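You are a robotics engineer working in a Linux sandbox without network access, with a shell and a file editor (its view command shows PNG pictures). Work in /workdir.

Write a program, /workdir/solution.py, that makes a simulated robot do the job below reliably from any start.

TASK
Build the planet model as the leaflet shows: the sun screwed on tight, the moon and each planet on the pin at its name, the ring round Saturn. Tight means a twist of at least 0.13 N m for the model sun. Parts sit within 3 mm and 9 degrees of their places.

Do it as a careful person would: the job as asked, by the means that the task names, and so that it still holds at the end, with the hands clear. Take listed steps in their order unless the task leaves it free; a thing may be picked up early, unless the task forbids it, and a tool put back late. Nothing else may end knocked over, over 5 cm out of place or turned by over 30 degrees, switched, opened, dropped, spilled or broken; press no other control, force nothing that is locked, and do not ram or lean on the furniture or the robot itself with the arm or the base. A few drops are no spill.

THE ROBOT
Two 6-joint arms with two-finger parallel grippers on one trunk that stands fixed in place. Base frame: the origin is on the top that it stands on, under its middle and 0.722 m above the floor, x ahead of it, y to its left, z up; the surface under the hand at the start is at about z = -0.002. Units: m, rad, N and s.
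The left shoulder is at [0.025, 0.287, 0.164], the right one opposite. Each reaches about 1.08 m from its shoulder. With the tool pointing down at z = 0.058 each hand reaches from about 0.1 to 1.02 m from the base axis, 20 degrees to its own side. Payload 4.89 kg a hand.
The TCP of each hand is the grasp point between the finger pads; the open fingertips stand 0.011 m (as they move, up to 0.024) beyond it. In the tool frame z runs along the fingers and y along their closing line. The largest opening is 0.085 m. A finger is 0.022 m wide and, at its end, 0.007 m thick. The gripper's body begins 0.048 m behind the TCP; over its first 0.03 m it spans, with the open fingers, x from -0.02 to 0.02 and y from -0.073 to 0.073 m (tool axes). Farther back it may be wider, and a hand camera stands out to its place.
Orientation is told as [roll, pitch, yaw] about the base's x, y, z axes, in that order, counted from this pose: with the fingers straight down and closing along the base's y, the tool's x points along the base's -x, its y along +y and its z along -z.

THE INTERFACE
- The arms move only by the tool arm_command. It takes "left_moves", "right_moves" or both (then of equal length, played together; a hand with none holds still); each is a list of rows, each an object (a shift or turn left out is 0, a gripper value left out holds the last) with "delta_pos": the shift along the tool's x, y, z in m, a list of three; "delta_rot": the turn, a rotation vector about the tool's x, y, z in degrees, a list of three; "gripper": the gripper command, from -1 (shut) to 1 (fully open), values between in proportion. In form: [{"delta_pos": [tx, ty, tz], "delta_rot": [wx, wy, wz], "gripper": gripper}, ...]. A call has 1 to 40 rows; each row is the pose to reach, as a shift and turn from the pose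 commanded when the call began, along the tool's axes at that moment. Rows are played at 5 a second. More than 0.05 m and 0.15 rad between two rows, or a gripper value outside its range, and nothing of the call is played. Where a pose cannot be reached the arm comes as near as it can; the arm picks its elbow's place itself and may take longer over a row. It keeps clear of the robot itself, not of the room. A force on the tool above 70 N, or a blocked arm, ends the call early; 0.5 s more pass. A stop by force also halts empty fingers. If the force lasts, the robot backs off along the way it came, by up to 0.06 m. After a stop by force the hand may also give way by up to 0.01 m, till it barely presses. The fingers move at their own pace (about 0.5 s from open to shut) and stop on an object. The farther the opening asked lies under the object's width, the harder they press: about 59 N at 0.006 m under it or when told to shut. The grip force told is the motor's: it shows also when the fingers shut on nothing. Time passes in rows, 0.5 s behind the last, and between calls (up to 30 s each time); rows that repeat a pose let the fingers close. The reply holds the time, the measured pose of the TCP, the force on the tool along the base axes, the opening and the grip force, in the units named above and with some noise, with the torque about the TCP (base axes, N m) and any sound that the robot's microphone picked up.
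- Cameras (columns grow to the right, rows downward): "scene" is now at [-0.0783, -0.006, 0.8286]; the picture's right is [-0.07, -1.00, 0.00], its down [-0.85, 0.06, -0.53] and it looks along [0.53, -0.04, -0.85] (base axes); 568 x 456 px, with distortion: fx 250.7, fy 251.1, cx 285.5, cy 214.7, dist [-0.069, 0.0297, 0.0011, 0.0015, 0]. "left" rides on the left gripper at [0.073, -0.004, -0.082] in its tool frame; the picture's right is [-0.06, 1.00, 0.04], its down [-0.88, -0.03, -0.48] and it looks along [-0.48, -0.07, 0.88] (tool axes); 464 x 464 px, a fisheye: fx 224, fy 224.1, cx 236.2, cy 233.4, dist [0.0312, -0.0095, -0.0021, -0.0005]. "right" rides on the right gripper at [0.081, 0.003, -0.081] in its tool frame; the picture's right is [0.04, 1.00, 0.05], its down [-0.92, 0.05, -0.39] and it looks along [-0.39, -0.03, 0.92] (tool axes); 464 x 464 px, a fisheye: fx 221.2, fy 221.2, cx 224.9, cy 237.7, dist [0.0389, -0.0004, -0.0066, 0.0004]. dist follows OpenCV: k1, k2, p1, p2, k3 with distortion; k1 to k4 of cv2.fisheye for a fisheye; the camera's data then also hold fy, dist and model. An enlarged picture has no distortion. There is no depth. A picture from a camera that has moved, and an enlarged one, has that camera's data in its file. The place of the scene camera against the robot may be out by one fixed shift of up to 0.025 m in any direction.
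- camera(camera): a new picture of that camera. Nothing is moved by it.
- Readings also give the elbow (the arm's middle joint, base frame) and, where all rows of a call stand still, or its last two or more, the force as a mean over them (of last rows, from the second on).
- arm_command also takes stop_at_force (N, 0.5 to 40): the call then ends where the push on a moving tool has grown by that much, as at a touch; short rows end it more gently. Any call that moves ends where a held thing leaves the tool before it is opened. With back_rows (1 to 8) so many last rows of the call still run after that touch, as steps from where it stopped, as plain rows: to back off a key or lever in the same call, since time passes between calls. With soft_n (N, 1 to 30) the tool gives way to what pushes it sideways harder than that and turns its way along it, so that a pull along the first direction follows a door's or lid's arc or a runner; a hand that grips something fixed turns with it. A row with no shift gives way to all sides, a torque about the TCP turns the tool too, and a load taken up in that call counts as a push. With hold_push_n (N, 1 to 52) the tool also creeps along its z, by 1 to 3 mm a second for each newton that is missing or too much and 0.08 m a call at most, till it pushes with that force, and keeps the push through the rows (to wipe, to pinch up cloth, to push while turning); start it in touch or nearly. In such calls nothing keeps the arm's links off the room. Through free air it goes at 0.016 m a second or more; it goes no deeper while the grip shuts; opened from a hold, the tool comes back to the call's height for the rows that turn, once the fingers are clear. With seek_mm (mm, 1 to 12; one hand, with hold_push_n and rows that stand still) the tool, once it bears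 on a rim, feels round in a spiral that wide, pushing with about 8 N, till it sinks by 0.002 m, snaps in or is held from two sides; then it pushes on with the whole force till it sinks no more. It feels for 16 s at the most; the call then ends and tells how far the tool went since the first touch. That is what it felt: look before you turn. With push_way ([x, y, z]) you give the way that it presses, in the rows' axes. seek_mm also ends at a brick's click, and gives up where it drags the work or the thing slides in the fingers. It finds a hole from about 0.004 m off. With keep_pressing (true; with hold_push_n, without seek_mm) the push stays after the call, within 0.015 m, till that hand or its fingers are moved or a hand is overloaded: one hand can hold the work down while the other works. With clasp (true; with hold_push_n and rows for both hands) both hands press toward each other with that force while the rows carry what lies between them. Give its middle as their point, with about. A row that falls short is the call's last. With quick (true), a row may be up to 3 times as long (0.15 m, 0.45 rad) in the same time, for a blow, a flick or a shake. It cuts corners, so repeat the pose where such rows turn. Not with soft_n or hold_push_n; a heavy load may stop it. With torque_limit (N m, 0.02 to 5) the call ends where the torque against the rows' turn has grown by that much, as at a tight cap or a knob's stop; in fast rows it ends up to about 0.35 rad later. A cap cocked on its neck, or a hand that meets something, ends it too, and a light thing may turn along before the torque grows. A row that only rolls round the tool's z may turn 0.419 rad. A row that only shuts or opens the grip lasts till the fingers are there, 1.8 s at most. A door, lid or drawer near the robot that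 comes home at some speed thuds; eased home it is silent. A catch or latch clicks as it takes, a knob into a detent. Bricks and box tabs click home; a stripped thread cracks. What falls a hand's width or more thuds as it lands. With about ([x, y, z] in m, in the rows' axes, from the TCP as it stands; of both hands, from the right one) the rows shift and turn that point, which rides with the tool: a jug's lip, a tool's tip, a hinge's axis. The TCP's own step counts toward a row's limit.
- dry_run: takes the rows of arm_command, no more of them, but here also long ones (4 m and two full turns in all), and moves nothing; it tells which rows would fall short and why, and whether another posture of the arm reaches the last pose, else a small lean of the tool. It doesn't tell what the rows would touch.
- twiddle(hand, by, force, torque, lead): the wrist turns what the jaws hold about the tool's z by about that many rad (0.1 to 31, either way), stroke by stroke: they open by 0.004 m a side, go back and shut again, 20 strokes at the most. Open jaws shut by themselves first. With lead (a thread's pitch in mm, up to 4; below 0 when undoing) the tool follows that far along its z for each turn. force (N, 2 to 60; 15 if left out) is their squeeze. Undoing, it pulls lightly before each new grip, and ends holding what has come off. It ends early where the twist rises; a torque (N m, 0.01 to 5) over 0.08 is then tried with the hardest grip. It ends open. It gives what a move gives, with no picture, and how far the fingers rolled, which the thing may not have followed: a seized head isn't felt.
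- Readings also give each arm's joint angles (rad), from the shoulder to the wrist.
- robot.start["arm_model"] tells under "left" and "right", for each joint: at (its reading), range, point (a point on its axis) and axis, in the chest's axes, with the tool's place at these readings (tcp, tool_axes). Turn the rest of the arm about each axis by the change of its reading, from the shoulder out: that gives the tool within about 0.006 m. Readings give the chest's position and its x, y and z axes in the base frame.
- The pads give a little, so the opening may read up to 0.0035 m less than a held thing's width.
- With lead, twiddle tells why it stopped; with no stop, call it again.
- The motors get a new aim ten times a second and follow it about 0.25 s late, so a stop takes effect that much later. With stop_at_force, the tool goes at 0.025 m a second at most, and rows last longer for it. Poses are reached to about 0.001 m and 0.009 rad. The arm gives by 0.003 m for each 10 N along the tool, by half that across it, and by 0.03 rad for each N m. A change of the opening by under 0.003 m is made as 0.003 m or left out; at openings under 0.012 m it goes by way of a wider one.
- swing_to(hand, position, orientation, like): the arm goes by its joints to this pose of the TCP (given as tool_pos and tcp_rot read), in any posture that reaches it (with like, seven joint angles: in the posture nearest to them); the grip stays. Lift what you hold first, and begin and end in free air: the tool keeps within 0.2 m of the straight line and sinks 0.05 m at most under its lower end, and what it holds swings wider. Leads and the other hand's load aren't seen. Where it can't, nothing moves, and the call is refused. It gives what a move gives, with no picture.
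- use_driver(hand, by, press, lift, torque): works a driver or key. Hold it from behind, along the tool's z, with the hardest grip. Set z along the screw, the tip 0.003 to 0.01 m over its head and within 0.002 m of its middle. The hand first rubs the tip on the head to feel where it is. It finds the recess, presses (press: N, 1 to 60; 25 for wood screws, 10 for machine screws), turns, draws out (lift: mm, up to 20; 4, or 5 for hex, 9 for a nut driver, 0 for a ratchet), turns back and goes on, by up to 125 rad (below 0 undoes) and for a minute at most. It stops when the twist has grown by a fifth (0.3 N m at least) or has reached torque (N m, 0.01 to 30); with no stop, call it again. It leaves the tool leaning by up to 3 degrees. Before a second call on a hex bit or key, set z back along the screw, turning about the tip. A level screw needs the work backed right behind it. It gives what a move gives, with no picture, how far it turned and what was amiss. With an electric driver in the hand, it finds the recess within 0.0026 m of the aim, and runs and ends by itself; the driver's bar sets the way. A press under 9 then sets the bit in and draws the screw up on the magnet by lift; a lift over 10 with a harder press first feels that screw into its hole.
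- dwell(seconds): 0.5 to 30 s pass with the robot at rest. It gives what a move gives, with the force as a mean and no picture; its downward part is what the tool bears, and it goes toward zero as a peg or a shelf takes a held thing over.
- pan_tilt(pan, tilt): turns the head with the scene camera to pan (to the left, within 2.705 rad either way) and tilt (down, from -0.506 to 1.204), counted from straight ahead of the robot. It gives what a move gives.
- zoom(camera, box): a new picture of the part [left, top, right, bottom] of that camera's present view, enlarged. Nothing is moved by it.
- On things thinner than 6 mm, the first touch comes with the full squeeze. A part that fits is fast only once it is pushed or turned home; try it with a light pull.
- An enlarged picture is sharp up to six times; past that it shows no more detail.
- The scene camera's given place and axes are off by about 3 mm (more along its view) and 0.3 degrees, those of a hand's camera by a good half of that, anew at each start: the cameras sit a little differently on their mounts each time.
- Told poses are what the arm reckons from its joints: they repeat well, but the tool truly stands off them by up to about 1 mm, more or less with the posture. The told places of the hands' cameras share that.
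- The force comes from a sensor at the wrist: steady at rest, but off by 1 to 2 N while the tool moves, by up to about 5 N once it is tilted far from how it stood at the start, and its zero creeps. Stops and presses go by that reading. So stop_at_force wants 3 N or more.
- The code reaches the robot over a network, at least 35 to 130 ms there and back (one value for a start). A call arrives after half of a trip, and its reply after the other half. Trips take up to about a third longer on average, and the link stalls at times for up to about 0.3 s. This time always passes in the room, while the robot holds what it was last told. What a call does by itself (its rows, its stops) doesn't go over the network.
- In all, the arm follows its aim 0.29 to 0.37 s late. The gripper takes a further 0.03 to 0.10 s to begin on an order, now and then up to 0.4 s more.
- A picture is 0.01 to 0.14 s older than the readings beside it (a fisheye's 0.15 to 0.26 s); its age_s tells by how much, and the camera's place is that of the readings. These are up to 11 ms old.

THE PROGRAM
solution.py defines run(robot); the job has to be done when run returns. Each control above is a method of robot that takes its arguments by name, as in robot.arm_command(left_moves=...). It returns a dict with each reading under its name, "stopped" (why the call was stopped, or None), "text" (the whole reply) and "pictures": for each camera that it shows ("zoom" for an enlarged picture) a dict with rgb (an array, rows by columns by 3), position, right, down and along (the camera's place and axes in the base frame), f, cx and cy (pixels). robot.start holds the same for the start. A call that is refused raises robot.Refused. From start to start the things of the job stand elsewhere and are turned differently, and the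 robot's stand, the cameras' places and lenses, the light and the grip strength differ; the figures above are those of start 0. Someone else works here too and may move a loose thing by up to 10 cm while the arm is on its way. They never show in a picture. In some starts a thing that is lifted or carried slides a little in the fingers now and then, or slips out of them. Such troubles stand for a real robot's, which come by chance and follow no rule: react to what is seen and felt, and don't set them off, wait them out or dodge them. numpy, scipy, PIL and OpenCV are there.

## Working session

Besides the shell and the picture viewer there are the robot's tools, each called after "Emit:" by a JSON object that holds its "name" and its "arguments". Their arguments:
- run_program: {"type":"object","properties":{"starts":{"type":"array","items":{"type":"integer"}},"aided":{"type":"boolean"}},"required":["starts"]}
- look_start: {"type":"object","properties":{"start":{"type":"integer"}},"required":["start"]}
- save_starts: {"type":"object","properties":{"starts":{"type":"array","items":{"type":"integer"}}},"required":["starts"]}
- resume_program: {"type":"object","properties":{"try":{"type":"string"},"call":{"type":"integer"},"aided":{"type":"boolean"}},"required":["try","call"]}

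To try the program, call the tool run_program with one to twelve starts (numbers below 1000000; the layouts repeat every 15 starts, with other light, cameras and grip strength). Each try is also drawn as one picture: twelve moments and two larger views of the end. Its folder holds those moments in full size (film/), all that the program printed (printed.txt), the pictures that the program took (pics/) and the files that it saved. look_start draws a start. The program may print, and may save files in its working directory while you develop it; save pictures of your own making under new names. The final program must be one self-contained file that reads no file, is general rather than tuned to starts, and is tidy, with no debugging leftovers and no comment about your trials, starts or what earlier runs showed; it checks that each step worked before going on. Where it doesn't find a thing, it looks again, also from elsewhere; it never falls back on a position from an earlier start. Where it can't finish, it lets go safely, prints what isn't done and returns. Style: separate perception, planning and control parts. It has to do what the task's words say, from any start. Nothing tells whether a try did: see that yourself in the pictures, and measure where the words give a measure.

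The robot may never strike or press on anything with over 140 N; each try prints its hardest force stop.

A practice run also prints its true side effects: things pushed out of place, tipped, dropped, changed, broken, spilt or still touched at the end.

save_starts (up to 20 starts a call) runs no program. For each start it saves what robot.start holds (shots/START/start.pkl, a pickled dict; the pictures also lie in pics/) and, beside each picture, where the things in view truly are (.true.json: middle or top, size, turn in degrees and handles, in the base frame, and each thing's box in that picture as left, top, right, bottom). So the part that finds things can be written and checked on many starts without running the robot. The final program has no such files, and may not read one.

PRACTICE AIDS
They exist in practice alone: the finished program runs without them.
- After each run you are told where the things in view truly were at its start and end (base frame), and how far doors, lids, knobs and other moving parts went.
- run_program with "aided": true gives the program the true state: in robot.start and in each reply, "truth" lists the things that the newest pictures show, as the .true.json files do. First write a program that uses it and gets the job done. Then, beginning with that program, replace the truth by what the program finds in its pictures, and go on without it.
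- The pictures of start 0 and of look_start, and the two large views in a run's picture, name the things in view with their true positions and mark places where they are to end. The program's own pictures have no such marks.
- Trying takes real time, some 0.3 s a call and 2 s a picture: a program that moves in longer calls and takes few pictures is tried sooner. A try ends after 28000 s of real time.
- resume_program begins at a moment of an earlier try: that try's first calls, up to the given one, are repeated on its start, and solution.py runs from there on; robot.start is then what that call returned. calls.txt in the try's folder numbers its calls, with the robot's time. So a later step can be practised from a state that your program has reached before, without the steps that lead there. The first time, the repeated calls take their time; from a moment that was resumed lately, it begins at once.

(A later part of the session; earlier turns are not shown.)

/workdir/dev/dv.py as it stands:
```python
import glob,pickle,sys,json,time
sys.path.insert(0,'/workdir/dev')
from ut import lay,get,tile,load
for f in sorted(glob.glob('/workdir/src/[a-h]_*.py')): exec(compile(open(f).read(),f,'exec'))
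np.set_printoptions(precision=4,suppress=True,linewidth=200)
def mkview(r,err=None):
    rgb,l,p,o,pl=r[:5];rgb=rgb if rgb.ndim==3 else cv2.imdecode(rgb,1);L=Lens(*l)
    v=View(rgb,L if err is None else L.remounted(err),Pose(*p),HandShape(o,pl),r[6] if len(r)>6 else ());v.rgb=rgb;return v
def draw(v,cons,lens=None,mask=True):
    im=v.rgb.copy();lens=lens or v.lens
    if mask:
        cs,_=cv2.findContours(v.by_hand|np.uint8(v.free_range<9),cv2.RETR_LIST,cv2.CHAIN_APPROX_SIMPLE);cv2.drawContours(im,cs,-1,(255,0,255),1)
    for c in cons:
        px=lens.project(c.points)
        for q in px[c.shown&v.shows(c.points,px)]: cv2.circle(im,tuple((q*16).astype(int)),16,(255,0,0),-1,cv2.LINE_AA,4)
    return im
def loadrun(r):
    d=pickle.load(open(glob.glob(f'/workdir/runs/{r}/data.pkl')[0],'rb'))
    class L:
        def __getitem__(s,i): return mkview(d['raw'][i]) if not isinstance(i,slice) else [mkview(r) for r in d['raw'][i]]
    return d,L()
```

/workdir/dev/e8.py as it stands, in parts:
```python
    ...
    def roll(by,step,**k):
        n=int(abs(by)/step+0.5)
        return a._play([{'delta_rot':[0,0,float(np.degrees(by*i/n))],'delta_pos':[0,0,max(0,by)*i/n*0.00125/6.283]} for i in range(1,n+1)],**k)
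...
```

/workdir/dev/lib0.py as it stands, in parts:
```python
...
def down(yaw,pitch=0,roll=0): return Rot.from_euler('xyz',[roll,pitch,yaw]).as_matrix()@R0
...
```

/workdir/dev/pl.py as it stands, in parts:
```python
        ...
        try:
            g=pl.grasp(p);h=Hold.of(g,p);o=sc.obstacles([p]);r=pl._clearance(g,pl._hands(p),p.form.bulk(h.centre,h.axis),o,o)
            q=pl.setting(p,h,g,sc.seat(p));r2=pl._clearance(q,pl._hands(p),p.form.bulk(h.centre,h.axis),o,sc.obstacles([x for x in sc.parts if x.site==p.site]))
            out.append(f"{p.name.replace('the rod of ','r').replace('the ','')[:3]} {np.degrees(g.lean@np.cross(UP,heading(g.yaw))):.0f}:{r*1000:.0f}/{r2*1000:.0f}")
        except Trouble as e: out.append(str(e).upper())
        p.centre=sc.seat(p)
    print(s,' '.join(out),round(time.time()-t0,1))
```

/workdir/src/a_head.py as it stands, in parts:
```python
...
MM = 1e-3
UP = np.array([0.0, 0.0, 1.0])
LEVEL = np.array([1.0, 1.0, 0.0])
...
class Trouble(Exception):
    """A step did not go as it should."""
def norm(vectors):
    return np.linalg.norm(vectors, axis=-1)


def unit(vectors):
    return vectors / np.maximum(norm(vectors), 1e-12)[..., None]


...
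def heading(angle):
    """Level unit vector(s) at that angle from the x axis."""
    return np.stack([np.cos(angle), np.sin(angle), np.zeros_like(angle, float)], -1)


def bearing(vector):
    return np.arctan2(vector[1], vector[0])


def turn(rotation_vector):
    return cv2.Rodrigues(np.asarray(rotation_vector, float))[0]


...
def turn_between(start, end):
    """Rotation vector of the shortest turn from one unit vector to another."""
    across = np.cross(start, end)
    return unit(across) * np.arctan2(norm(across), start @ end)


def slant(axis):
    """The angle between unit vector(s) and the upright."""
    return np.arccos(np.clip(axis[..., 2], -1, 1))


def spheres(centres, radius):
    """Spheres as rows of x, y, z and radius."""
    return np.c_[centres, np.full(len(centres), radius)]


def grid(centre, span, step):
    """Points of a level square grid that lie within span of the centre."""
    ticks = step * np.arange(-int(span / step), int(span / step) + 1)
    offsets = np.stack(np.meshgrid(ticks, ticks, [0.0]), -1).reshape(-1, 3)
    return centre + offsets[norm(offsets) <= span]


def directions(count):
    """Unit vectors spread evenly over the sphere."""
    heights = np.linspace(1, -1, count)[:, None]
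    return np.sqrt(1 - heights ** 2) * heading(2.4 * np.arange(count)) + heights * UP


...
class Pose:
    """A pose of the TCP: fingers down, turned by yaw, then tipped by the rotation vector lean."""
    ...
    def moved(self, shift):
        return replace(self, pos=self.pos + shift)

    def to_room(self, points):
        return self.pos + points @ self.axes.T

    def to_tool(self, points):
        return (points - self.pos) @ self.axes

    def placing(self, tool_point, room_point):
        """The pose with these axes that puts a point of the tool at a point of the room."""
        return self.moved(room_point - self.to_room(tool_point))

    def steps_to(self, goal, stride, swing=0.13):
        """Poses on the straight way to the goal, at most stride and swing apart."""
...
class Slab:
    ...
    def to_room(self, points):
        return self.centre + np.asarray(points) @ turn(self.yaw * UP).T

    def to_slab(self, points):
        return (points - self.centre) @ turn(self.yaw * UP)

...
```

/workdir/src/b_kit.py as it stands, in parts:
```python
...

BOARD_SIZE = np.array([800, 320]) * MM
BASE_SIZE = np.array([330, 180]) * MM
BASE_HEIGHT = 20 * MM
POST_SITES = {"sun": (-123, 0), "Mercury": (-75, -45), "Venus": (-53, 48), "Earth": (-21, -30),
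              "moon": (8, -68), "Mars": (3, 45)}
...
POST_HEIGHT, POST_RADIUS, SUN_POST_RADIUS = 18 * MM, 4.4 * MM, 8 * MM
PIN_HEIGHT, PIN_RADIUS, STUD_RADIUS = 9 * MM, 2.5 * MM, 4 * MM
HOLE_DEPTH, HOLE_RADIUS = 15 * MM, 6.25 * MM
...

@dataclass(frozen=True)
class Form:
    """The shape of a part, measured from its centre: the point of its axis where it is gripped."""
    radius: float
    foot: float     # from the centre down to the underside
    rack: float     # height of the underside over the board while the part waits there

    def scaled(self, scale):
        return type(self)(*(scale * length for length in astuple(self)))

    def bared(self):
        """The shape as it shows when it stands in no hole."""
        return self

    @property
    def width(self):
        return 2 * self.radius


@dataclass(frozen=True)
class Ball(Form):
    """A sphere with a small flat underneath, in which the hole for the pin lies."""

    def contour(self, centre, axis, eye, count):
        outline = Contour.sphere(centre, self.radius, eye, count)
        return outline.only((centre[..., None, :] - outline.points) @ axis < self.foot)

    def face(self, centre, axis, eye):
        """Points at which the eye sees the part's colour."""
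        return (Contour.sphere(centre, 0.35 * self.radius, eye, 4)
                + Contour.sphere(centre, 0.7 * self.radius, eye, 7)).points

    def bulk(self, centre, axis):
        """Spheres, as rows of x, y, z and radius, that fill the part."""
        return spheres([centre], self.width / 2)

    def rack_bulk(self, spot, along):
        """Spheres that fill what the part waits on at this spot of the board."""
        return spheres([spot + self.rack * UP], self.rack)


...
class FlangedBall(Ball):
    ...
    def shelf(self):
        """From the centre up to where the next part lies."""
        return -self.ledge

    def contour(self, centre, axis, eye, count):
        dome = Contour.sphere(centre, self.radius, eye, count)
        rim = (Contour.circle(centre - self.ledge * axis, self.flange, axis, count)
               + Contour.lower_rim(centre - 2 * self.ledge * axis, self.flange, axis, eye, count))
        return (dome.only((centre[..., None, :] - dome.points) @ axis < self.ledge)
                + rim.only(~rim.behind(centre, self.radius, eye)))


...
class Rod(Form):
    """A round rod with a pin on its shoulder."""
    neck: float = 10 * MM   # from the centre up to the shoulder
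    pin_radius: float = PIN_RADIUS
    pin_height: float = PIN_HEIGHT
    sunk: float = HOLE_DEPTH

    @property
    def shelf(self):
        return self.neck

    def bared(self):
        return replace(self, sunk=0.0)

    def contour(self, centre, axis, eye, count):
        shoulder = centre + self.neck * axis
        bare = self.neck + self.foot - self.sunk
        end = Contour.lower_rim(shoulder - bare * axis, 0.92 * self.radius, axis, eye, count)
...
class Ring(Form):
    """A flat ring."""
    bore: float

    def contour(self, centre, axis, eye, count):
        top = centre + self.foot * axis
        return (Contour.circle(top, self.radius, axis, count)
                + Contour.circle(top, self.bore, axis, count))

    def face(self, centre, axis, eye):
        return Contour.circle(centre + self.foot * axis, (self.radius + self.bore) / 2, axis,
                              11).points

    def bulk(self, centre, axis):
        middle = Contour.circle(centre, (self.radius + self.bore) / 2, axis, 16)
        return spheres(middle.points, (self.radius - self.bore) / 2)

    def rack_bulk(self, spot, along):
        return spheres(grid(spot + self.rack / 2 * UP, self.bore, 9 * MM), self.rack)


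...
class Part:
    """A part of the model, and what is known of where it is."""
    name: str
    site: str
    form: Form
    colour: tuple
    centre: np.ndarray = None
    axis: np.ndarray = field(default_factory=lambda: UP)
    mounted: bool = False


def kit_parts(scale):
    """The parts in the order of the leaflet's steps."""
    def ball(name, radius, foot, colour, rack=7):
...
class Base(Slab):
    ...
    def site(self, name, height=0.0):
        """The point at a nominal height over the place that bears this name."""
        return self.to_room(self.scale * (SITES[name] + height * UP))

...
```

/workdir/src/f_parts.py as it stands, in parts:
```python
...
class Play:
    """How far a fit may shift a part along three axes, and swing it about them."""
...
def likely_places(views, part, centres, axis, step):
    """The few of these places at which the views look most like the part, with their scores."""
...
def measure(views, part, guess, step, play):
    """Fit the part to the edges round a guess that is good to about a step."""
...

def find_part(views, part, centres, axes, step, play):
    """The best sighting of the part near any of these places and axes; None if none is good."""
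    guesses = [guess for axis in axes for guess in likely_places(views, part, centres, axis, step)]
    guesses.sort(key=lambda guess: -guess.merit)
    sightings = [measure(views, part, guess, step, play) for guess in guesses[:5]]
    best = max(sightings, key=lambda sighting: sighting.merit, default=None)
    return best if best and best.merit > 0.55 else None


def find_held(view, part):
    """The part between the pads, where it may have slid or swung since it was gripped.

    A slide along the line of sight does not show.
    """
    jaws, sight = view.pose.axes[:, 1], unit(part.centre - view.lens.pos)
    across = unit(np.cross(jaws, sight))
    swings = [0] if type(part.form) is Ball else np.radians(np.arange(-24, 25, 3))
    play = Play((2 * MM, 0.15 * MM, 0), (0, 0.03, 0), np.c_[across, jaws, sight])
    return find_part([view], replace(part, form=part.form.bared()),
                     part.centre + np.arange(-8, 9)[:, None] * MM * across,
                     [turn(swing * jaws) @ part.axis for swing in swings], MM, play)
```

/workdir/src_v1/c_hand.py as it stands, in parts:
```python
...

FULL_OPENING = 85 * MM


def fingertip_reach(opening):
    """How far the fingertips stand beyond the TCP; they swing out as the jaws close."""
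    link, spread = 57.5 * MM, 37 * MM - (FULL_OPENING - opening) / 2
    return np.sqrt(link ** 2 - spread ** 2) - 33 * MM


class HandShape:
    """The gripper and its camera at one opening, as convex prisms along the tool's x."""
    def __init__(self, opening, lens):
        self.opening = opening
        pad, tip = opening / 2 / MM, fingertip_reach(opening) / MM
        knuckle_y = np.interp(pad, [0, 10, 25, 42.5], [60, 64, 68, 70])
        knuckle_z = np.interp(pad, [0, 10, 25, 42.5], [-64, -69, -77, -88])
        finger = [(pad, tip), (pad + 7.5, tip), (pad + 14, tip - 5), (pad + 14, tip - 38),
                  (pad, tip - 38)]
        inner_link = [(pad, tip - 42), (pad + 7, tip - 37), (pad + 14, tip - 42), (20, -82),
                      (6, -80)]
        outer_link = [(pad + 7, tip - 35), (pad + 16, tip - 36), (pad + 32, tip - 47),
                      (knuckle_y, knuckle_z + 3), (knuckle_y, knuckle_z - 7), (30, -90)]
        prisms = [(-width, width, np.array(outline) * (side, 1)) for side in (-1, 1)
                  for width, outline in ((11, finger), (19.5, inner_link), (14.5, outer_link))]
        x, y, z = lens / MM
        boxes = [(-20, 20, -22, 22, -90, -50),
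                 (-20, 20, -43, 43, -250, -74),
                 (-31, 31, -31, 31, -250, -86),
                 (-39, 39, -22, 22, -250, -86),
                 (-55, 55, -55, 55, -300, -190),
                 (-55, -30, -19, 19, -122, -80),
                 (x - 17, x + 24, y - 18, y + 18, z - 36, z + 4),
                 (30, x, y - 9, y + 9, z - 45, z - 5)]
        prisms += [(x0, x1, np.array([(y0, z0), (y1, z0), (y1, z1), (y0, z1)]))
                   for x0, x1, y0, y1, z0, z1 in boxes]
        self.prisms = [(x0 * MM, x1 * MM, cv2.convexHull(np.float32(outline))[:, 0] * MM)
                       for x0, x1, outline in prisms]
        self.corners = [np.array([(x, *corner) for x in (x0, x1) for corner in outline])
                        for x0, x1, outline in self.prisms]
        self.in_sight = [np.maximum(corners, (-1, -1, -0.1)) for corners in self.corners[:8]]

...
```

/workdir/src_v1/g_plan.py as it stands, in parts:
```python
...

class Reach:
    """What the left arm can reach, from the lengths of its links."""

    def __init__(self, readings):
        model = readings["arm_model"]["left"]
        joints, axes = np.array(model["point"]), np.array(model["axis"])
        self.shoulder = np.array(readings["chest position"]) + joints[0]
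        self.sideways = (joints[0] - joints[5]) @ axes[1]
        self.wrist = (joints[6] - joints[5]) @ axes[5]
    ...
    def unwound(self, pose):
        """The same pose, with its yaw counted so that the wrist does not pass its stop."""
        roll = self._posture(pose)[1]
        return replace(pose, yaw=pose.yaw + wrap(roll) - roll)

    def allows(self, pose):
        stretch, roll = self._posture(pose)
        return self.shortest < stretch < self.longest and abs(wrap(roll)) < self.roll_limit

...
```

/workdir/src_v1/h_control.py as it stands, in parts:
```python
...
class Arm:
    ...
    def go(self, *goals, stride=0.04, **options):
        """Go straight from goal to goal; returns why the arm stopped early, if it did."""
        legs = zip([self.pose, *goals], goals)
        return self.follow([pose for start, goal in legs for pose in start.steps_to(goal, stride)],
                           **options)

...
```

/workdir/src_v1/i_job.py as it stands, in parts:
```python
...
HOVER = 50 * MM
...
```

```bash
cd /workdir; cat > dev/ed.py <<'E'
def sub(f,a,b):
    f='/workdir/'+f;s=open(f).read()
    if s.count(a)!=1: return print('FAILED sub',f,repr(a[:70]),s.count(a))
    open(f,'w').write(s.replace(a,b))
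def between(f,a,z,b):
    "replace from a up to (not including) z; z=None: to the end"
    f='/workdir/'+f;s=open(f).read()
    if s.count(a)!=1 or (z and z not in s[s.index(a)+1:]):
        open('/tmp/failed_%d.txt'%len(b),'w').write(b);return print('FAILED between',f,repr(a[:70]),s.count(a),'/tmp/failed_%d.txt'%len(b))
    i=s.index(a); j=len(s) if z is None else s.index(z,i+1); open(f,'w').write(s[:i]+b+s[j:])
E
python3 - <<'E'
exec(open('/workdir/dev/ed.py').read())
between('src/c_hand.py','''        self.corners = [''',None,'''        self.blocks = [np.array([(x, *corner) for x in (x0, x1) for corner in outline])
                       for x0, x1, outline in self.prisms]
        self.in_sight = [np.maximum(corners, (-1, -1, -0.1)) for corners in self.blocks[:8]]


class HandSweep:
    """The space that the hand takes up while its jaws open from a width by a gap."""
    CELL = 2 * MM
    LOW, HIGH = np.array([-84, -100, -200]) * MM, np.array([134, 100, 54]) * MM

    def __init__(self, width, gap, lens):
        shapes = [HandShape(opening, lens) for opening in (width, width + gap)]
        self.prisms = shapes[0].prisms + shapes[1].prisms
        self.corners = np.unique(np.vstack(shapes[0].blocks + shapes[1].blocks), axis=0)

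    @cached_property
    def _distances(self):
        x, y, z = (np.float32(np.arange(low, high + MM, self.CELL))
                   for low, high in zip(self.LOW, self.HIGH))
        section = np.stack(np.meshgrid(y, z, indexing="ij"), -1)
        nearest = np.float32(np.inf)
        for x0, x1, outline in self.prisms:
            sides = np.roll(outline, -1, 0) - outline
            offsets = section[..., None, :] - outline
            share = np.clip((offsets * sides).sum(-1) / (sides * sides).sum(-1), 0, 1)
            outside = (sides[:, 0] * offsets[..., 1] < sides[:, 1] * offsets[..., 0]).any(-1)
            across = outside * norm(offsets - share[..., None] * sides).min(-1)
            along = x - np.clip(x, x0, x1)
            nearest = np.minimum(nearest, across ** 2 + along[:, None, None] ** 2)
        return np.sqrt(nearest)

    def distance(self, points):
        """How far points, given in the tool's frame, are from the hand."""
        within = np.clip(points, self.LOW, self.HIGH)
        cells = (within - self.LOW) / self.CELL
        return np.hypot(map_coordinates(self._distances, cells.T, order=1, mode="nearest"),
                        norm(points - within))


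''')
# kit
sub('src/b_kit.py','BOARD_SIZE = np.array([800, 320]) * MM\n','BOARD_SIZE = np.array([800, 320]) * MM\nBOARD_HEIGHT = 9 * MM\n')
sub('src/b_kit.py','''        """The shape as it shows when it stands in no hole."""
        return self
''','''        """The shape as it shows when it stands in no hole."""
        return self

    def height(self, axis):
        """How high the centre lies over a level floor when the axis points this way."""
        return self.foot * abs(axis[2]) + self.radius * norm(axis * LEVEL)

    def resting_axes(self):
        """The axes with which to look for the part after a fall."""
        return [UP]
''')
sub('src/b_kit.py','''in which the hole for the pin lies."""
''','''in which the hole for the pin lies."""
    engagement = PIN_HEIGHT

    def height(self, axis):
        past_flat = slant(axis) - np.arccos(self.foot / self.radius)
        return self.radius * np.cos(min(past_flat, 0.0))
''')
sub('src/b_kit.py','''        return -self.ledge
''','''        return -self.ledge

    def height(self, axis):
        return max(super().height(axis),
                   self.flange * norm(axis * LEVEL) + 1.5 * self.ledge * axis[2])

    def resting_axes(self):
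        return directions(60)
''')
sub('src/b_kit.py','''    sunk: float = HOLE_DEPTH
''','''    sunk: float = HOLE_DEPTH
    engagement = HOLE_DEPTH
''')
sub('src/b_kit.py','''        return replace(self, sunk=0.0)
''','''        return replace(self, sunk=0.0)

    def resting_axes(self):
        return [UP, *heading(np.radians(np.arange(0, 360, 7.5)))]
''')
sub('src/b_kit.py','''    bore: float
''','''    bore: float
    engagement = 14 * MM
''')
sub('src/b_kit.py','''    mounted: bool = False
''','''    mounted: bool = False

    def bulk(self):
        return self.form.bulk(self.centre, self.axis)
''')
# parts
between('src/f_parts.py','def find_part','def find_held','''def find_part(views, part, trials, step, play):
    """The best sighting of the part, or None if there is no good one.

    trials are pairs of centres, a step apart, and an axis.
    """
    guesses = [guess for centres, axis in trials
               for guess in likely_places(views, part, centres, axis, step)]
    guesses.sort(key=lambda guess: -guess.merit)
    sightings = [measure(views, part, guess, step, play) for guess in guesses[:5]]
    best = max(sightings, key=lambda sighting: sighting.merit, default=None)
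    return best if best and best.merit > CONVINCING else None


def find_near(views, part, span, rise):
    """The part within span of where it is thought to be, at a height that is good to a rise."""
    return find_part(views, part, [(grid(part.centre, span, MM), part.axis)], MM,
                     Play((3 * MM, 3 * MM, rise), (0.01, 0.01, 0.01)))


''')
between('src/f_parts.py','''    swings = [0] if''',None,'''    part = replace(part, form=part.form.bared())
    sway = 0.0 if isinstance(part.form, Ball) else 0.03
    play = Play((2 * MM, 0.15 * MM, 0), (0, sway, 0), np.c_[across, jaws, sight])
    centres = part.centre + np.arange(-8, 9)[:, None] * MM * across
    swings = np.radians(np.arange(-24, 25, 3)) if sway else [0.0]
    slid = find_part([view], part, [(centres, turn(swing * jaws) @ part.axis) for swing in swings],
                     MM, play)
    kept = measure([view], part, part, MM, play)
    if slid and slid.merit > max(kept.merit + 0.15, 0.75):
        return slid
    return kept if kept.merit > CONVINCING else None


''')
sub('src/f_parts.py','''@dataclass(frozen=True)
class Sighting:''','''CONVINCING = 0.55   # the least merit of a sighting


@dataclass(frozen=True)
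class Sighting:''')
between('src/g_plan.py','@dataclass\nclass Scene',None,'''@dataclass
class Scene:
    """Where the things of the job are."""
    base: Base
    board: Slab
    parts: list
    racks: dict = field(default_factory=dict)

    def move_base(self, base):
        """Take the base's new place, with all that is mounted on it."""
        for part in self.parts:
            if part.mounted:
                part.centre = base.to_room(self.base.to_slab(part.centre))
        self.base = base

    def under(self, part):
        """The parts on which this one is to be mounted."""
        return [other for other in self.parts[:self.parts.index(part)] if other.site == part.site]

    def seat(self, part):
        """Where the part's centre belongs."""
        bottom = self.base.site(part.site, POST_HEIGHT if part.site in POST_SITES else -HOLE_DEPTH)
        rise = sum(other.form.foot + other.form.shelf for other in self.under(part))
        return bottom + (rise + part.form.foot) * UP

    def at_seat(self, part):
        """Whether the part is on its pin or in its hole, if not yet home."""
        offset = part.centre - self.seat(part)
        return norm(offset * LEVEL) < 2.5 * MM and abs(offset[2]) < part.form.engagement

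    def bulks(self, but=None):
        """For each part whose place is known, the spheres that fill it."""
        return [part.bulk() for part in self.parts if part.centre is not None and part is not but]

    def obstacles(self, but=None, spot=None):
        """Spheres that fill the parts, racks and posts, but for a part and what stands at a spot."""
        posts = [spheres([self.base.site(name, height) for height in (7 * MM, 14 * MM, 22 * MM)],
                         SUN_POST_RADIUS if name == "sun" else 5 * MM) for name in POST_SITES]
        return np.vstack([bulk for bulk in (*posts, *self.racks.values(), *self.bulks(but))
                          if spot is None or norm(bulk[:, :2].mean(0) - spot[:2]) > 6 * MM])

    def ground(self, points, margin=0.0):
        """The height of the base, board or table under points, with edges moved out by a margin."""
        return np.select([self.base.beyond(points) < margin, self.board.beyond(points) < margin],
                         [self.base.centre[2], self.board.centre[2]],
                         self.board.centre[2] - self.base.scale * BOARD_HEIGHT)

    def floor(self, points):
        """The height below which the hand must not go.

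        It rises round the board, as the leaflet does, but only behind a part that has rolled off.
        """
        beyond = self.board.beyond(points)
        for part in self.parts:
            if part.centre is not None and part.centre[2] < self.board.centre[2] + part.form.radius:
                strayed = self.board.beyond(part.centre) + 0.6 * part.form.radius
                beyond = beyond - max(strayed, 0) * (norm((points - part.centre) * LEVEL) < 0.16)
        return self.ground(points, 6 * MM) + np.clip(1.9 * beyond, 0, 0.28)

    def free_spot(self, part):
        """A place on the board near the base, with room all round for setting the part down."""
        spots, obstacles = grid(self.base.centre, 0.25, 5 * MM), self.obstacles(part)
        gaps = norm(spots[:, None, :2] - obstacles[:, :2]) - obstacles[:, 3]
        room = np.min([gaps.min(1), self.base.beyond(spots), -self.board.beyond(spots)], 0)
        spot = spots[np.argmax(np.minimum(room, 45 * MM) - 0.05 * norm(spots - self.base.centre))]
        return spot * LEVEL + self.board.centre * UP


def tilted(pos, yaw, tilt, roll=0.0):
    """A pose tipped about the closing line so as to lift the camera, and rolled across that."""
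    return Pose(pos, yaw, tilt * heading(yaw + np.pi / 2) + roll * heading(yaw))


@dataclass(frozen=True)
class Hold:
    """A part, with its centre and axis in the frame of the tool that holds it."""
    part: Part
    centre: np.ndarray
    axis: np.ndarray

    @classmethod
    def of(cls, pose, part):
        """The hold that closing the jaws gives; they bring the part to their middle."""
        return cls(part, pose.to_tool(part.centre) * (1, 0, 1), part.axis @ pose.axes)

    @cached_property
    def bulk(self):
        return self.part.form.bulk(self.centre, self.axis)

    def righted(self, pose, centre, short=0.0):
        """The pose nearest to this one with the part's centre there and its axis upright.

        short is the angle by which the axis may stay short of that.
        """
        righting = turn_between(pose.axes @ self.axis, UP)
        axes = turn(unit(righting) * max(0.0, norm(righting) - short)) @ pose.axes
        return Pose.of(pose.pos, axes, pose.yaw).placing(self.centre, centre)


class Planner:
    """Chooses poses and ways that the arm reaches and that keep the hand clear of everything."""
    JAW_GAP = 11 * MM       # by which the open jaws are wider than the part
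    AMPLE = 7 * MM          # more clearance than this is hardly better
    SCANT = 1 * MM          # less clearance than this will not do
    YAWS = np.radians(np.arange(0, 360, 7.5))
    TILTS = np.radians(np.arange(-45, 55, 3))
    ROLLS = np.radians(np.arange(-21, 22, 7))

    def __init__(self, reach, scene, lens):
        self.reach, self.scene, self.lens = reach, scene, lens
        self._hand = lru_cache(1)(lambda width: HandSweep(width, self.JAW_GAP, lens))

    def above(self, pose, rise=HOVER):
        return self.reach.nearest(pose.moved(rise * UP))

    def _ease(self, room):
        return min(room, self.AMPLE) + 0.03 * min(room, 3 * self.AMPLE)

    def _clearance(self, pose, hold, obstacles, wanted):
        """The ease that the hand and its load have on rising from this pose; 0 if below wanted."""
        def rooms():
            yield hand.distance(pose.to_tool(obstacles[:, :3])) - obstacles[:, 3]
            corners = pose.to_room(hand.corners)
            yield corners[:, 2] - self.scene.floor(corners) + 1.5 * MM
            yield np.float64([self.reach.allows(pose.moved(rise * UP)) for rise in (0, UNSEATED)])
            for rise in np.arange(12, 100, 12) * MM:
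                local = self.above(pose, rise).to_tool(obstacles[:, :3])
                yield hand.distance(local) - obstacles[:, 3]
                if rise > UNSEATED:
                    yield norm(hold.bulk[:, None, :3] - local) - hold.bulk[:, 3:] - obstacles[:, 3]

        hand, ease = self._hand(hold.part.form.width), np.inf
        for room in rooms():
            ease = min(ease, self._ease(room.min()))
            if ease <= max(wanted, self.SCANT):
                return 0.0
        return ease

    def _grasps(self, part):
        """Poses in which the pads meet the part, with their drawbacks, the least first.

        A good grasp comes along the part's axis and has the part deep in the middle of the pads.
        """
        form = part.form
        grips = [(side * (PAD_WIDTH / 2 - depth), depth)
                 for depth in (6 * MM, min(4 * MM, form.foot)) for side in (-1, 0, 1)]
        grips = np.array([(0, 10 * MM), *grips])
        turns = np.array(list(product(bearing(part.axis) + self.YAWS, self.TILTS, self.ROLLS)))
        leans = Rotation.from_rotvec(turns[:, ::-1] * LEVEL)
        axis = (Rotation.from_rotvec(turns[:, :1] * UP) * leans).inv().apply(part.axis)
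        drawbacks = (6 * slant(axis) + 0.5 * norm(turns[:, 1:]) + (turns[:, 1] < 0)) * MM
        if type(form) is not Ball:
            drawbacks[abs(axis[:, 1]) > 0.07] = np.inf
        drawbacks = drawbacks[:, None] + 0.4 * (10 * MM - grips[:, 1]) + 0.2 * abs(grips[:, 0])
        for row, column in zip(*np.unravel_index(np.argsort(drawbacks, None), drawbacks.shape)):
            if np.isfinite(drawbacks[row, column]):
                aside, depth = grips[column]
                point = np.array([aside, 0, fingertip_reach(form.width) - depth])
                yield (tilted(part.centre, *turns[row]).placing(point, part.centre),
                       drawbacks[row, column])

    def grasp(self, part):
        """The pose in which to close the fingers on the part, with the part in sight from above."""
        obstacles, merit, best = self.scene.obstacles(part, part.centre), -np.inf, None
        for pose, drawback in self._grasps(part):
            if self._ease(np.inf) - drawback < merit:
                break
            ease = self._clearance(pose, Hold.of(pose, part), obstacles, merit + drawback)
            if ease:
                sight = np.linspace(part.centre, self.above(pose).to_room(self.lens), 40)[4:]
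                if (norm(sight[:, None] - obstacles[:, :3]) > obstacles[:, 3] + 3 * MM).all():
                    merit, best = ease - drawback, pose
        if best is None:
            raise Trouble(f"the hand cannot get at {part.name}")
        return self.reach.unwound(best)

    def setting(self, hold, start, centre, short=0.0):
        """The pose with the held part's centre there and its axis upright, or short of that.

        None if the hand has no room for it.
        """
        obstacles, merit, best = self.scene.obstacles(hold.part, centre), -np.inf, None
        for yaw in self.YAWS:
            turned = Pose.of(centre, turn(yaw * UP) @ start.axes)
            pose = self.reach.unwound(hold.righted(turned, centre, short))
            drawback = 0.2 * MM * abs(pose.yaw - start.yaw)
            ease = norm(pose.lean) < 1 and self._clearance(pose, hold, obstacles, merit + drawback)
            if ease:
                merit, best = ease - drawback, pose
        return best

    def parking(self, hold, start):
        """The pose in which to leave the held part on the board, as upright as the hand allows."""
        spot = self.scene.free_spot(hold.part)
        for short, fall in product(np.radians(np.arange(0, 181, 10)), np.arange(0, 10, 3) * MM):
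            height = hold.part.form.height(turn((short, 0, 0)) @ UP)
            pose = self.setting(hold, start, spot + (height + fall) * UP, short)
            if pose:
                return pose
        raise Trouble(f"the hand has no room to set {hold.part.name} down")

    def headroom(self, pose, hand, hold=None):
        """How much higher than need be the hand and its load pass over what is below them."""
        points = pose.to_room(np.vstack(hand.blocks))
        obstacles = self.scene.obstacles(hold and hold.part)
        if hold:
            points = np.r_[points, pose.to_room(hold.bulk[:, :3]) - hold.bulk[:, 3:] * UP]
        near = norm(points[:, None, :2] - obstacles[:, :2]) < obstacles[:, 3] + 35 * MM
        tops = np.where(near, obstacles[:, 2] + obstacles[:, 3], -np.inf).max(1)
        return (points[:, 2] - np.maximum(tops, self.scene.floor(points))).min() - 12 * MM

    def way(self, start, goal, hand, hold):
        """Poses up from the start, over everything and down to the goal."""
        height = max(min(start.pos[2], goal.pos[2]),
                     *(pose.pos[2] - self.headroom(pose, hand, hold)
                       for pose in start.steps_to(goal, 0.02)))
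        over = [pose.moved(max(0.0, height - pose.pos[2]) * UP) for pose in (start, goal)]
        poses = (start.steps_to(over[0], 0.02) + over[0].steps_to(over[1], 0.02 if hold else 0.035)
                 + over[1].steps_to(goal, 0.02))
        return [self.reach.nearest(pose) for pose in poses]


''')
sub('src/g_plan.py','class Reach:','''HOVER = 50 * MM     # from this far above, the hand looks before it goes down
UNSEATED = 18 * MM  # lifted this far, a part is clear of its pin or hole


class Reach:''')
sub('src/c_hand.py','FULL_OPENING = 85 * MM\n','FULL_OPENING = 85 * MM\nPAD_WIDTH = 22 * MM\n')
between('dev/pl.py','''            g=pl.grasp(p)''','''            out.append(f''','''            g=pl.grasp(p);h=Hold.of(g,p);r=pl._clearance(g,h,sc.obstacles(p,p.centre),0)
            q=pl.setting(h,g,sc.seat(p));r2=pl._clearance(q,h,sc.obstacles(p,sc.seat(p)),0) if q else -1
''')
sub('dev/pl.py','p.centre=sc.seat(p)','p.centre=sc.seat(p);p.mounted=True')
sub('dev/pl.py','''{r*1000:.0f}/{r2*1000:.0f}")''','''{r*1000:.0f}/{r2*1000:.0f}"+(f"x{h.centre[0]/MM:.0f}" if abs(h.centre[0])>MM else "")+(f"d{(fingertip_reach(p.form.width)-h.centre[2])/MM:.0f}" if fingertip_reach(p.form.width)-h.centre[2]<9*MM else ""))''')
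E
python3 dev/pl.py 0 2 5 & python3 -m cProfile -s cumtime dev/pl.py 7 10 | grep -v "^$" | head -24 | cut -c1-200; wait
```

```text
7 sun -36:7/8d4 Mer 0:7/8d6 Ven 15:6/7 Ear 0:7/8 moo 3:7/8d6 Mar 27:7/8d6 rJu 18:8/8 rSa 0:8/8 rUr 0:8/7 rNe 6:8/7 Jup 0:8/8 Sat 15:7/8 Ura 0:7/8 Nep 3:7/8 rin 0:7/8d2 80.6
10 sun 0:7/8 Mer 3:7/8d6 Ven 0:7/8 Ear 0:7/7 moo 0:7/8d6 Mar 0:7/8 rJu 0:8/8 rSa 0:8/8 rUr 0:8/7 rNe 0:8/7 Jup 0:8/8 Sat 0:7/8 Ura 0:7/8 Nep 0:7/8 rin 0:7/8d2 8.8
         44374565 function calls (44359184 primitive calls) in 89.555 seconds
   Ordered by: cumulative time
   ncalls  tottime  percall  cumtime  percall filename:lineno(function)
    429/1    0.012    0.000   90.199   90.199 {built-in method builtins.exec}
        1    0.003    0.003   90.199   90.199 pl.py:1(<module>)
       30    0.642    0.021   87.234    2.908 g_plan.py:221(grasp)
   115408    1.098    0.000   68.730    0.001 g_plan.py:178(_clearance)
   358236    1.641    0.000   66.000    0.000 g_plan.py:180(rooms)
    83965    3.273    0.000   24.142    0.000 g_plan.py:107(floor)
    84261    1.566    0.000   20.747    0.000 g_plan.py:29(_posture)
    81030    0.136    0.000   20.077    0.000 g_plan.py:45(allows)
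   116976    1.538    0.000   17.096    0.000 c_hand.py:75(distance)
   316549    0.540    0.000   15.909    0.000 functools.py:1009(__get__)
   113968    2.165    0.000   13.825    0.000 g_plan.py:198(_grasps)
   389025    3.229    0.000   13.551    0.000 a_head.py:142(beyond)
  1029891    1.214    0.000   10.892    0.000 a_head.py:52(turn)
    83965    0.880    0.000   10.840    0.000 g_plan.py:101(ground)
   173116    3.284    0.000   10.637    0.000 numeric.py:1556(cross)
   316427    2.706    0.000    9.428    0.000 a_head.py:102(axes)
  1029891    9.321    0.000    9.321    0.000 {Rodrigues}
   526441    0.782    0.000    7.542    0.000 a_head.py:31(norm)
  1165342    7.437    0.000    7.437    0.000 {method 'reduce' of 'numpy.ufunc' objects}
0 sun 18:7/8 Mer 0:7/8d6 Ven 0:7/8 Ear 3:7/8 moo 0:7/8d6 Mar 15:7/8d6 rJu 0:8/8 rSa 0:8/8 rUr 6:8/7 rNe 0:8/7 Jup 0:8/8 Sat 3:7/8 Ura 0:7/8 Nep 0:7/8 rin 0:7/8d2 12.5
2 sun -33:7/8x7d4 Mer 0:6/8 Ven 18:7/8 Ear 0:7/8 moo 6:7/8d6 Mar 33:7/8x-5d6 rJu 12:8/8 rSa 0:8/8 rUr 0:8/7 rNe 21:8/7 Jup 0:8/8 Sat 18:7/8 Ura 6:7/8 Nep 0:7/8 rin 0:7/8d2 69.1
5 sun 33:7/8d4 Mer 0:7/8d6 Ven 0:7/8 Ear 18:6/7 moo 6:6/7d6 Mar 33:7/8x-5d6 rJu 12:8/8 rSa 0:8/8 rUr 0:8/7 rNe 21:8/7 Jup 0:8/8 Sat 18:7/8 Ura 6:7/8 Nep 0:7/8 rin 0:7/8d2 56.5
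```

```bash
cd /workdir; python3 - <<'E'
exec(open('/workdir/dev/ed.py').read())
sub('src/g_plan.py','yield corners[:, 2] - self.scene.floor(corners) + 1.5 * MM','yield 2 * (corners[:, 2] - self.scene.floor(corners) + MM)')
between('src/g_plan.py','''        drawbacks = (6 * slant''','''    def grasp(''','''        askew = 6 * slant(axis) + 3 * slant(axis) ** 2 + 0.5 * norm(turns[:, 1:]) + (turns[:, 1] < 0)
        if type(form) is not Ball:
            askew[abs(axis[:, 1]) > 0.07] = np.inf
        shallow = 0.15 * (10 - grips[:, 1] / MM) ** 2 + 0.2 * abs(grips[:, 0]) / MM
        drawbacks = (askew[:, None] + shallow) * MM
        for row, column in zip(*np.unravel_index(np.argsort(drawbacks, None), drawbacks.shape)):
            if np.isfinite(drawbacks[row, column]):
                aside, depth = grips[column]
                point = np.array([aside, 0, fingertip_reach(form.width) - depth])
                pose = tilted(part.centre, *turns[row]).placing(point, part.centre)
                if self.reach.allows(pose.moved(UNSEATED * UP)):
                    yield pose, drawbacks[row, column]
                else:
                    drawbacks[row] = np.inf

''')
E
python3 dev/pl.py 0 1 2 3 4 5 6 & python3 dev/pl.py 7 8 9 10 11 12 13 14; wait
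```

```text
7 sun -36:7/8d6 Mer 0:7/8 Ven 12:7/8 Ear 0:7/8 moo 3:5/8 Mar 27:7/8d6 rJu 18:8/8 rSa 0:8/8 rUr 0:8/8 rNe 6:8/8 Jup 0:8/8 Sat 15:8/8 Ura 0:8/8 Nep 3:8/7 rin 0:7/8d6 11.9
8 sun 12:7/8 Mer 0:7/8 Ven 0:8/8 Ear 3:8/7 moo 0:7/8 Mar 15:7/8 rJu 0:8/8 rSa 0:8/8 rUr 0:8/8 rNe 6:8/8 Jup 0:8/8 Sat 0:8/8 Ura 0:8/8 Nep 0:8/7 rin 0:7/8d6 5.7
9 sun 12:8/8 Mer 0:7/8 Ven 6:7/8 Ear 0:7/8 moo 0:7/8 Mar 0:7/8 rJu 0:8/8 rSa 0:8/8 rUr 0:8/8 rNe 0:8/8 Jup 0:8/8 Sat 0:8/8 Ura 0:8/8 Nep 0:8/8 rin 0:7/8d6 5.4
10 sun 0:8/8 Mer 3:7/8 Ven 0:7/8 Ear 0:7/8 moo 0:7/8 Mar 0:7/8 rJu 0:8/8 rSa 0:8/8 rUr 0:8/8 rNe 0:8/8 Jup 0:8/8 Sat 0:8/8 Ura 0:8/8 Nep 0:8/8 rin 0:7/8d6 5.1
11 sun 15:8/8 Mer 0:7/8 Ven 12:7/8 Ear 0:7/8 moo 0:6/8 Mar 0:7/8 rJu 0:8/8 rSa 0:8/8 rUr 6:8/8 rNe 0:8/8 Jup 0:8/8 Sat 0:8/8 Ura 0:8/8 Nep 0:8/8 rin 0:7/8d6 5.4
12 sun 24:7/8 Mer 0:7/8 Ven 24:7/8 Ear 0:8/8 moo 0:7/8 Mar 9:7/8 rJu 0:8/8 rSa 0:8/8 rUr 3:8/8 rNe 15:8/8 Jup 0:8/8 Sat 9:8/8 Ura 0:8/8 Nep 0:8/7 rin 0:7/8d6 7.4
13 sun 3:8/8 Mer 0:7/8 Ven 0:7/8 Ear 0:7/8 moo 0:7/8 Mar 3:7/8 rJu 0:8/8 rSa 0:8/8 rUr 0:8/8 rNe 0:8/8 Jup 0:8/8 Sat 0:8/8 Ura 0:8/8 Nep 3:8/8 rin 0:7/8d6 4.7
14 sun 12:7/8 Mer 0:7/8 Ven 0:8/8 Ear 3:7/8 moo 0:7/8 Mar 15:7/8 rJu 0:8/8 rSa 0:8/8 rUr 0:8/8 rNe 6:8/8 Jup 0:8/8 Sat 3:8/8 Ura 0:8/8 Nep 0:8/7 rin 0:7/8d6 5.5
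0 sun 18:7/8 Mer 0:7/8 Ven 0:7/8 Ear 3:7/7 moo 0:6/8 Mar 15:7/8 rJu 0:8/8 rSa 0:8/8 rUr 6:8/8 rNe 0:8/8 Jup 0:8/8 Sat 3:8/8 Ura 0:8/8 Nep 0:8/8 rin 0:7/8d6 6.1
1 sun 21:7/8 Mer 0:7/8 Ven 6:7/8 Ear 0:7/8 moo 0:7/8 Mar 18:7/8 rJu 0:8/8 rSa 0:8/8 rUr 0:8/8 rNe 9:8/8 Jup 0:8/8 Sat 6:8/8 Ura 0:8/8 Nep 0:8/8 rin 0:7/8d6 6.1
2 sun -33:7/8x5d6 Mer 0:7/8 Ven 15:7/8 Ear 0:7/8 moo 6:5/8 Mar -33:6/8 rJu 12:8/8 rSa 0:8/8 rUr 0:8/8 rNe 21:8/8 Jup 0:8/8 Sat 18:8/8 Ura 6:8/8 Nep 0:8/8 rin 0:7/8d6 11.7
3 sun 12:7/8 Mer 0:7/8 Ven 0:7/8 Ear 0:7/8 moo 0:7/8 Mar 6:7/8 rJu 0:8/8 rSa 0:8/8 rUr 0:8/8 rNe 0:8/8 Jup 0:8/8 Sat 0:8/8 Ura 0:8/8 Nep 0:8/8 rin 0:7/8d6 5.4
4 sun 6:8/8 Mer 0:7/8 Ven 0:7/8 Ear 0:7/8 moo 0:7/8 Mar 0:7/8 rJu 0:8/8 rSa 0:8/8 rUr 0:8/8 rNe 0:8/8 Jup 0:8/8 Sat 0:8/8 Ura 3:8/8 Nep 0:8/8 rin 0:7/8d6 4.8
5 sun 27:7/8x-5d6 Mer 0:7/8 Ven 0:7/8 Ear 15:7/8 moo 6:7/8d6 Mar 33:7/8x-5d6 rJu 12:8/8 rSa 0:8/8 rUr 0:8/8 rNe 21:8/8 Jup 0:8/8 Sat 18:8/8 Ura 6:8/8 Nep 0:8/8 rin 0:7/8d6 12.4
6 sun 9:7/8 Mer 0:7/8 Ven 0:7/8 Ear 0:8/8 moo 0:6/8 Mar 6:7/8 rJu 3:8/8 rSa 0:8/8 rUr 0:8/8 rNe 0:8/8 Jup 0:8/8 Sat 0:8/8 Ura 0:8/8 Nep 0:8/8 rin 0:7/8d6 5.5
```

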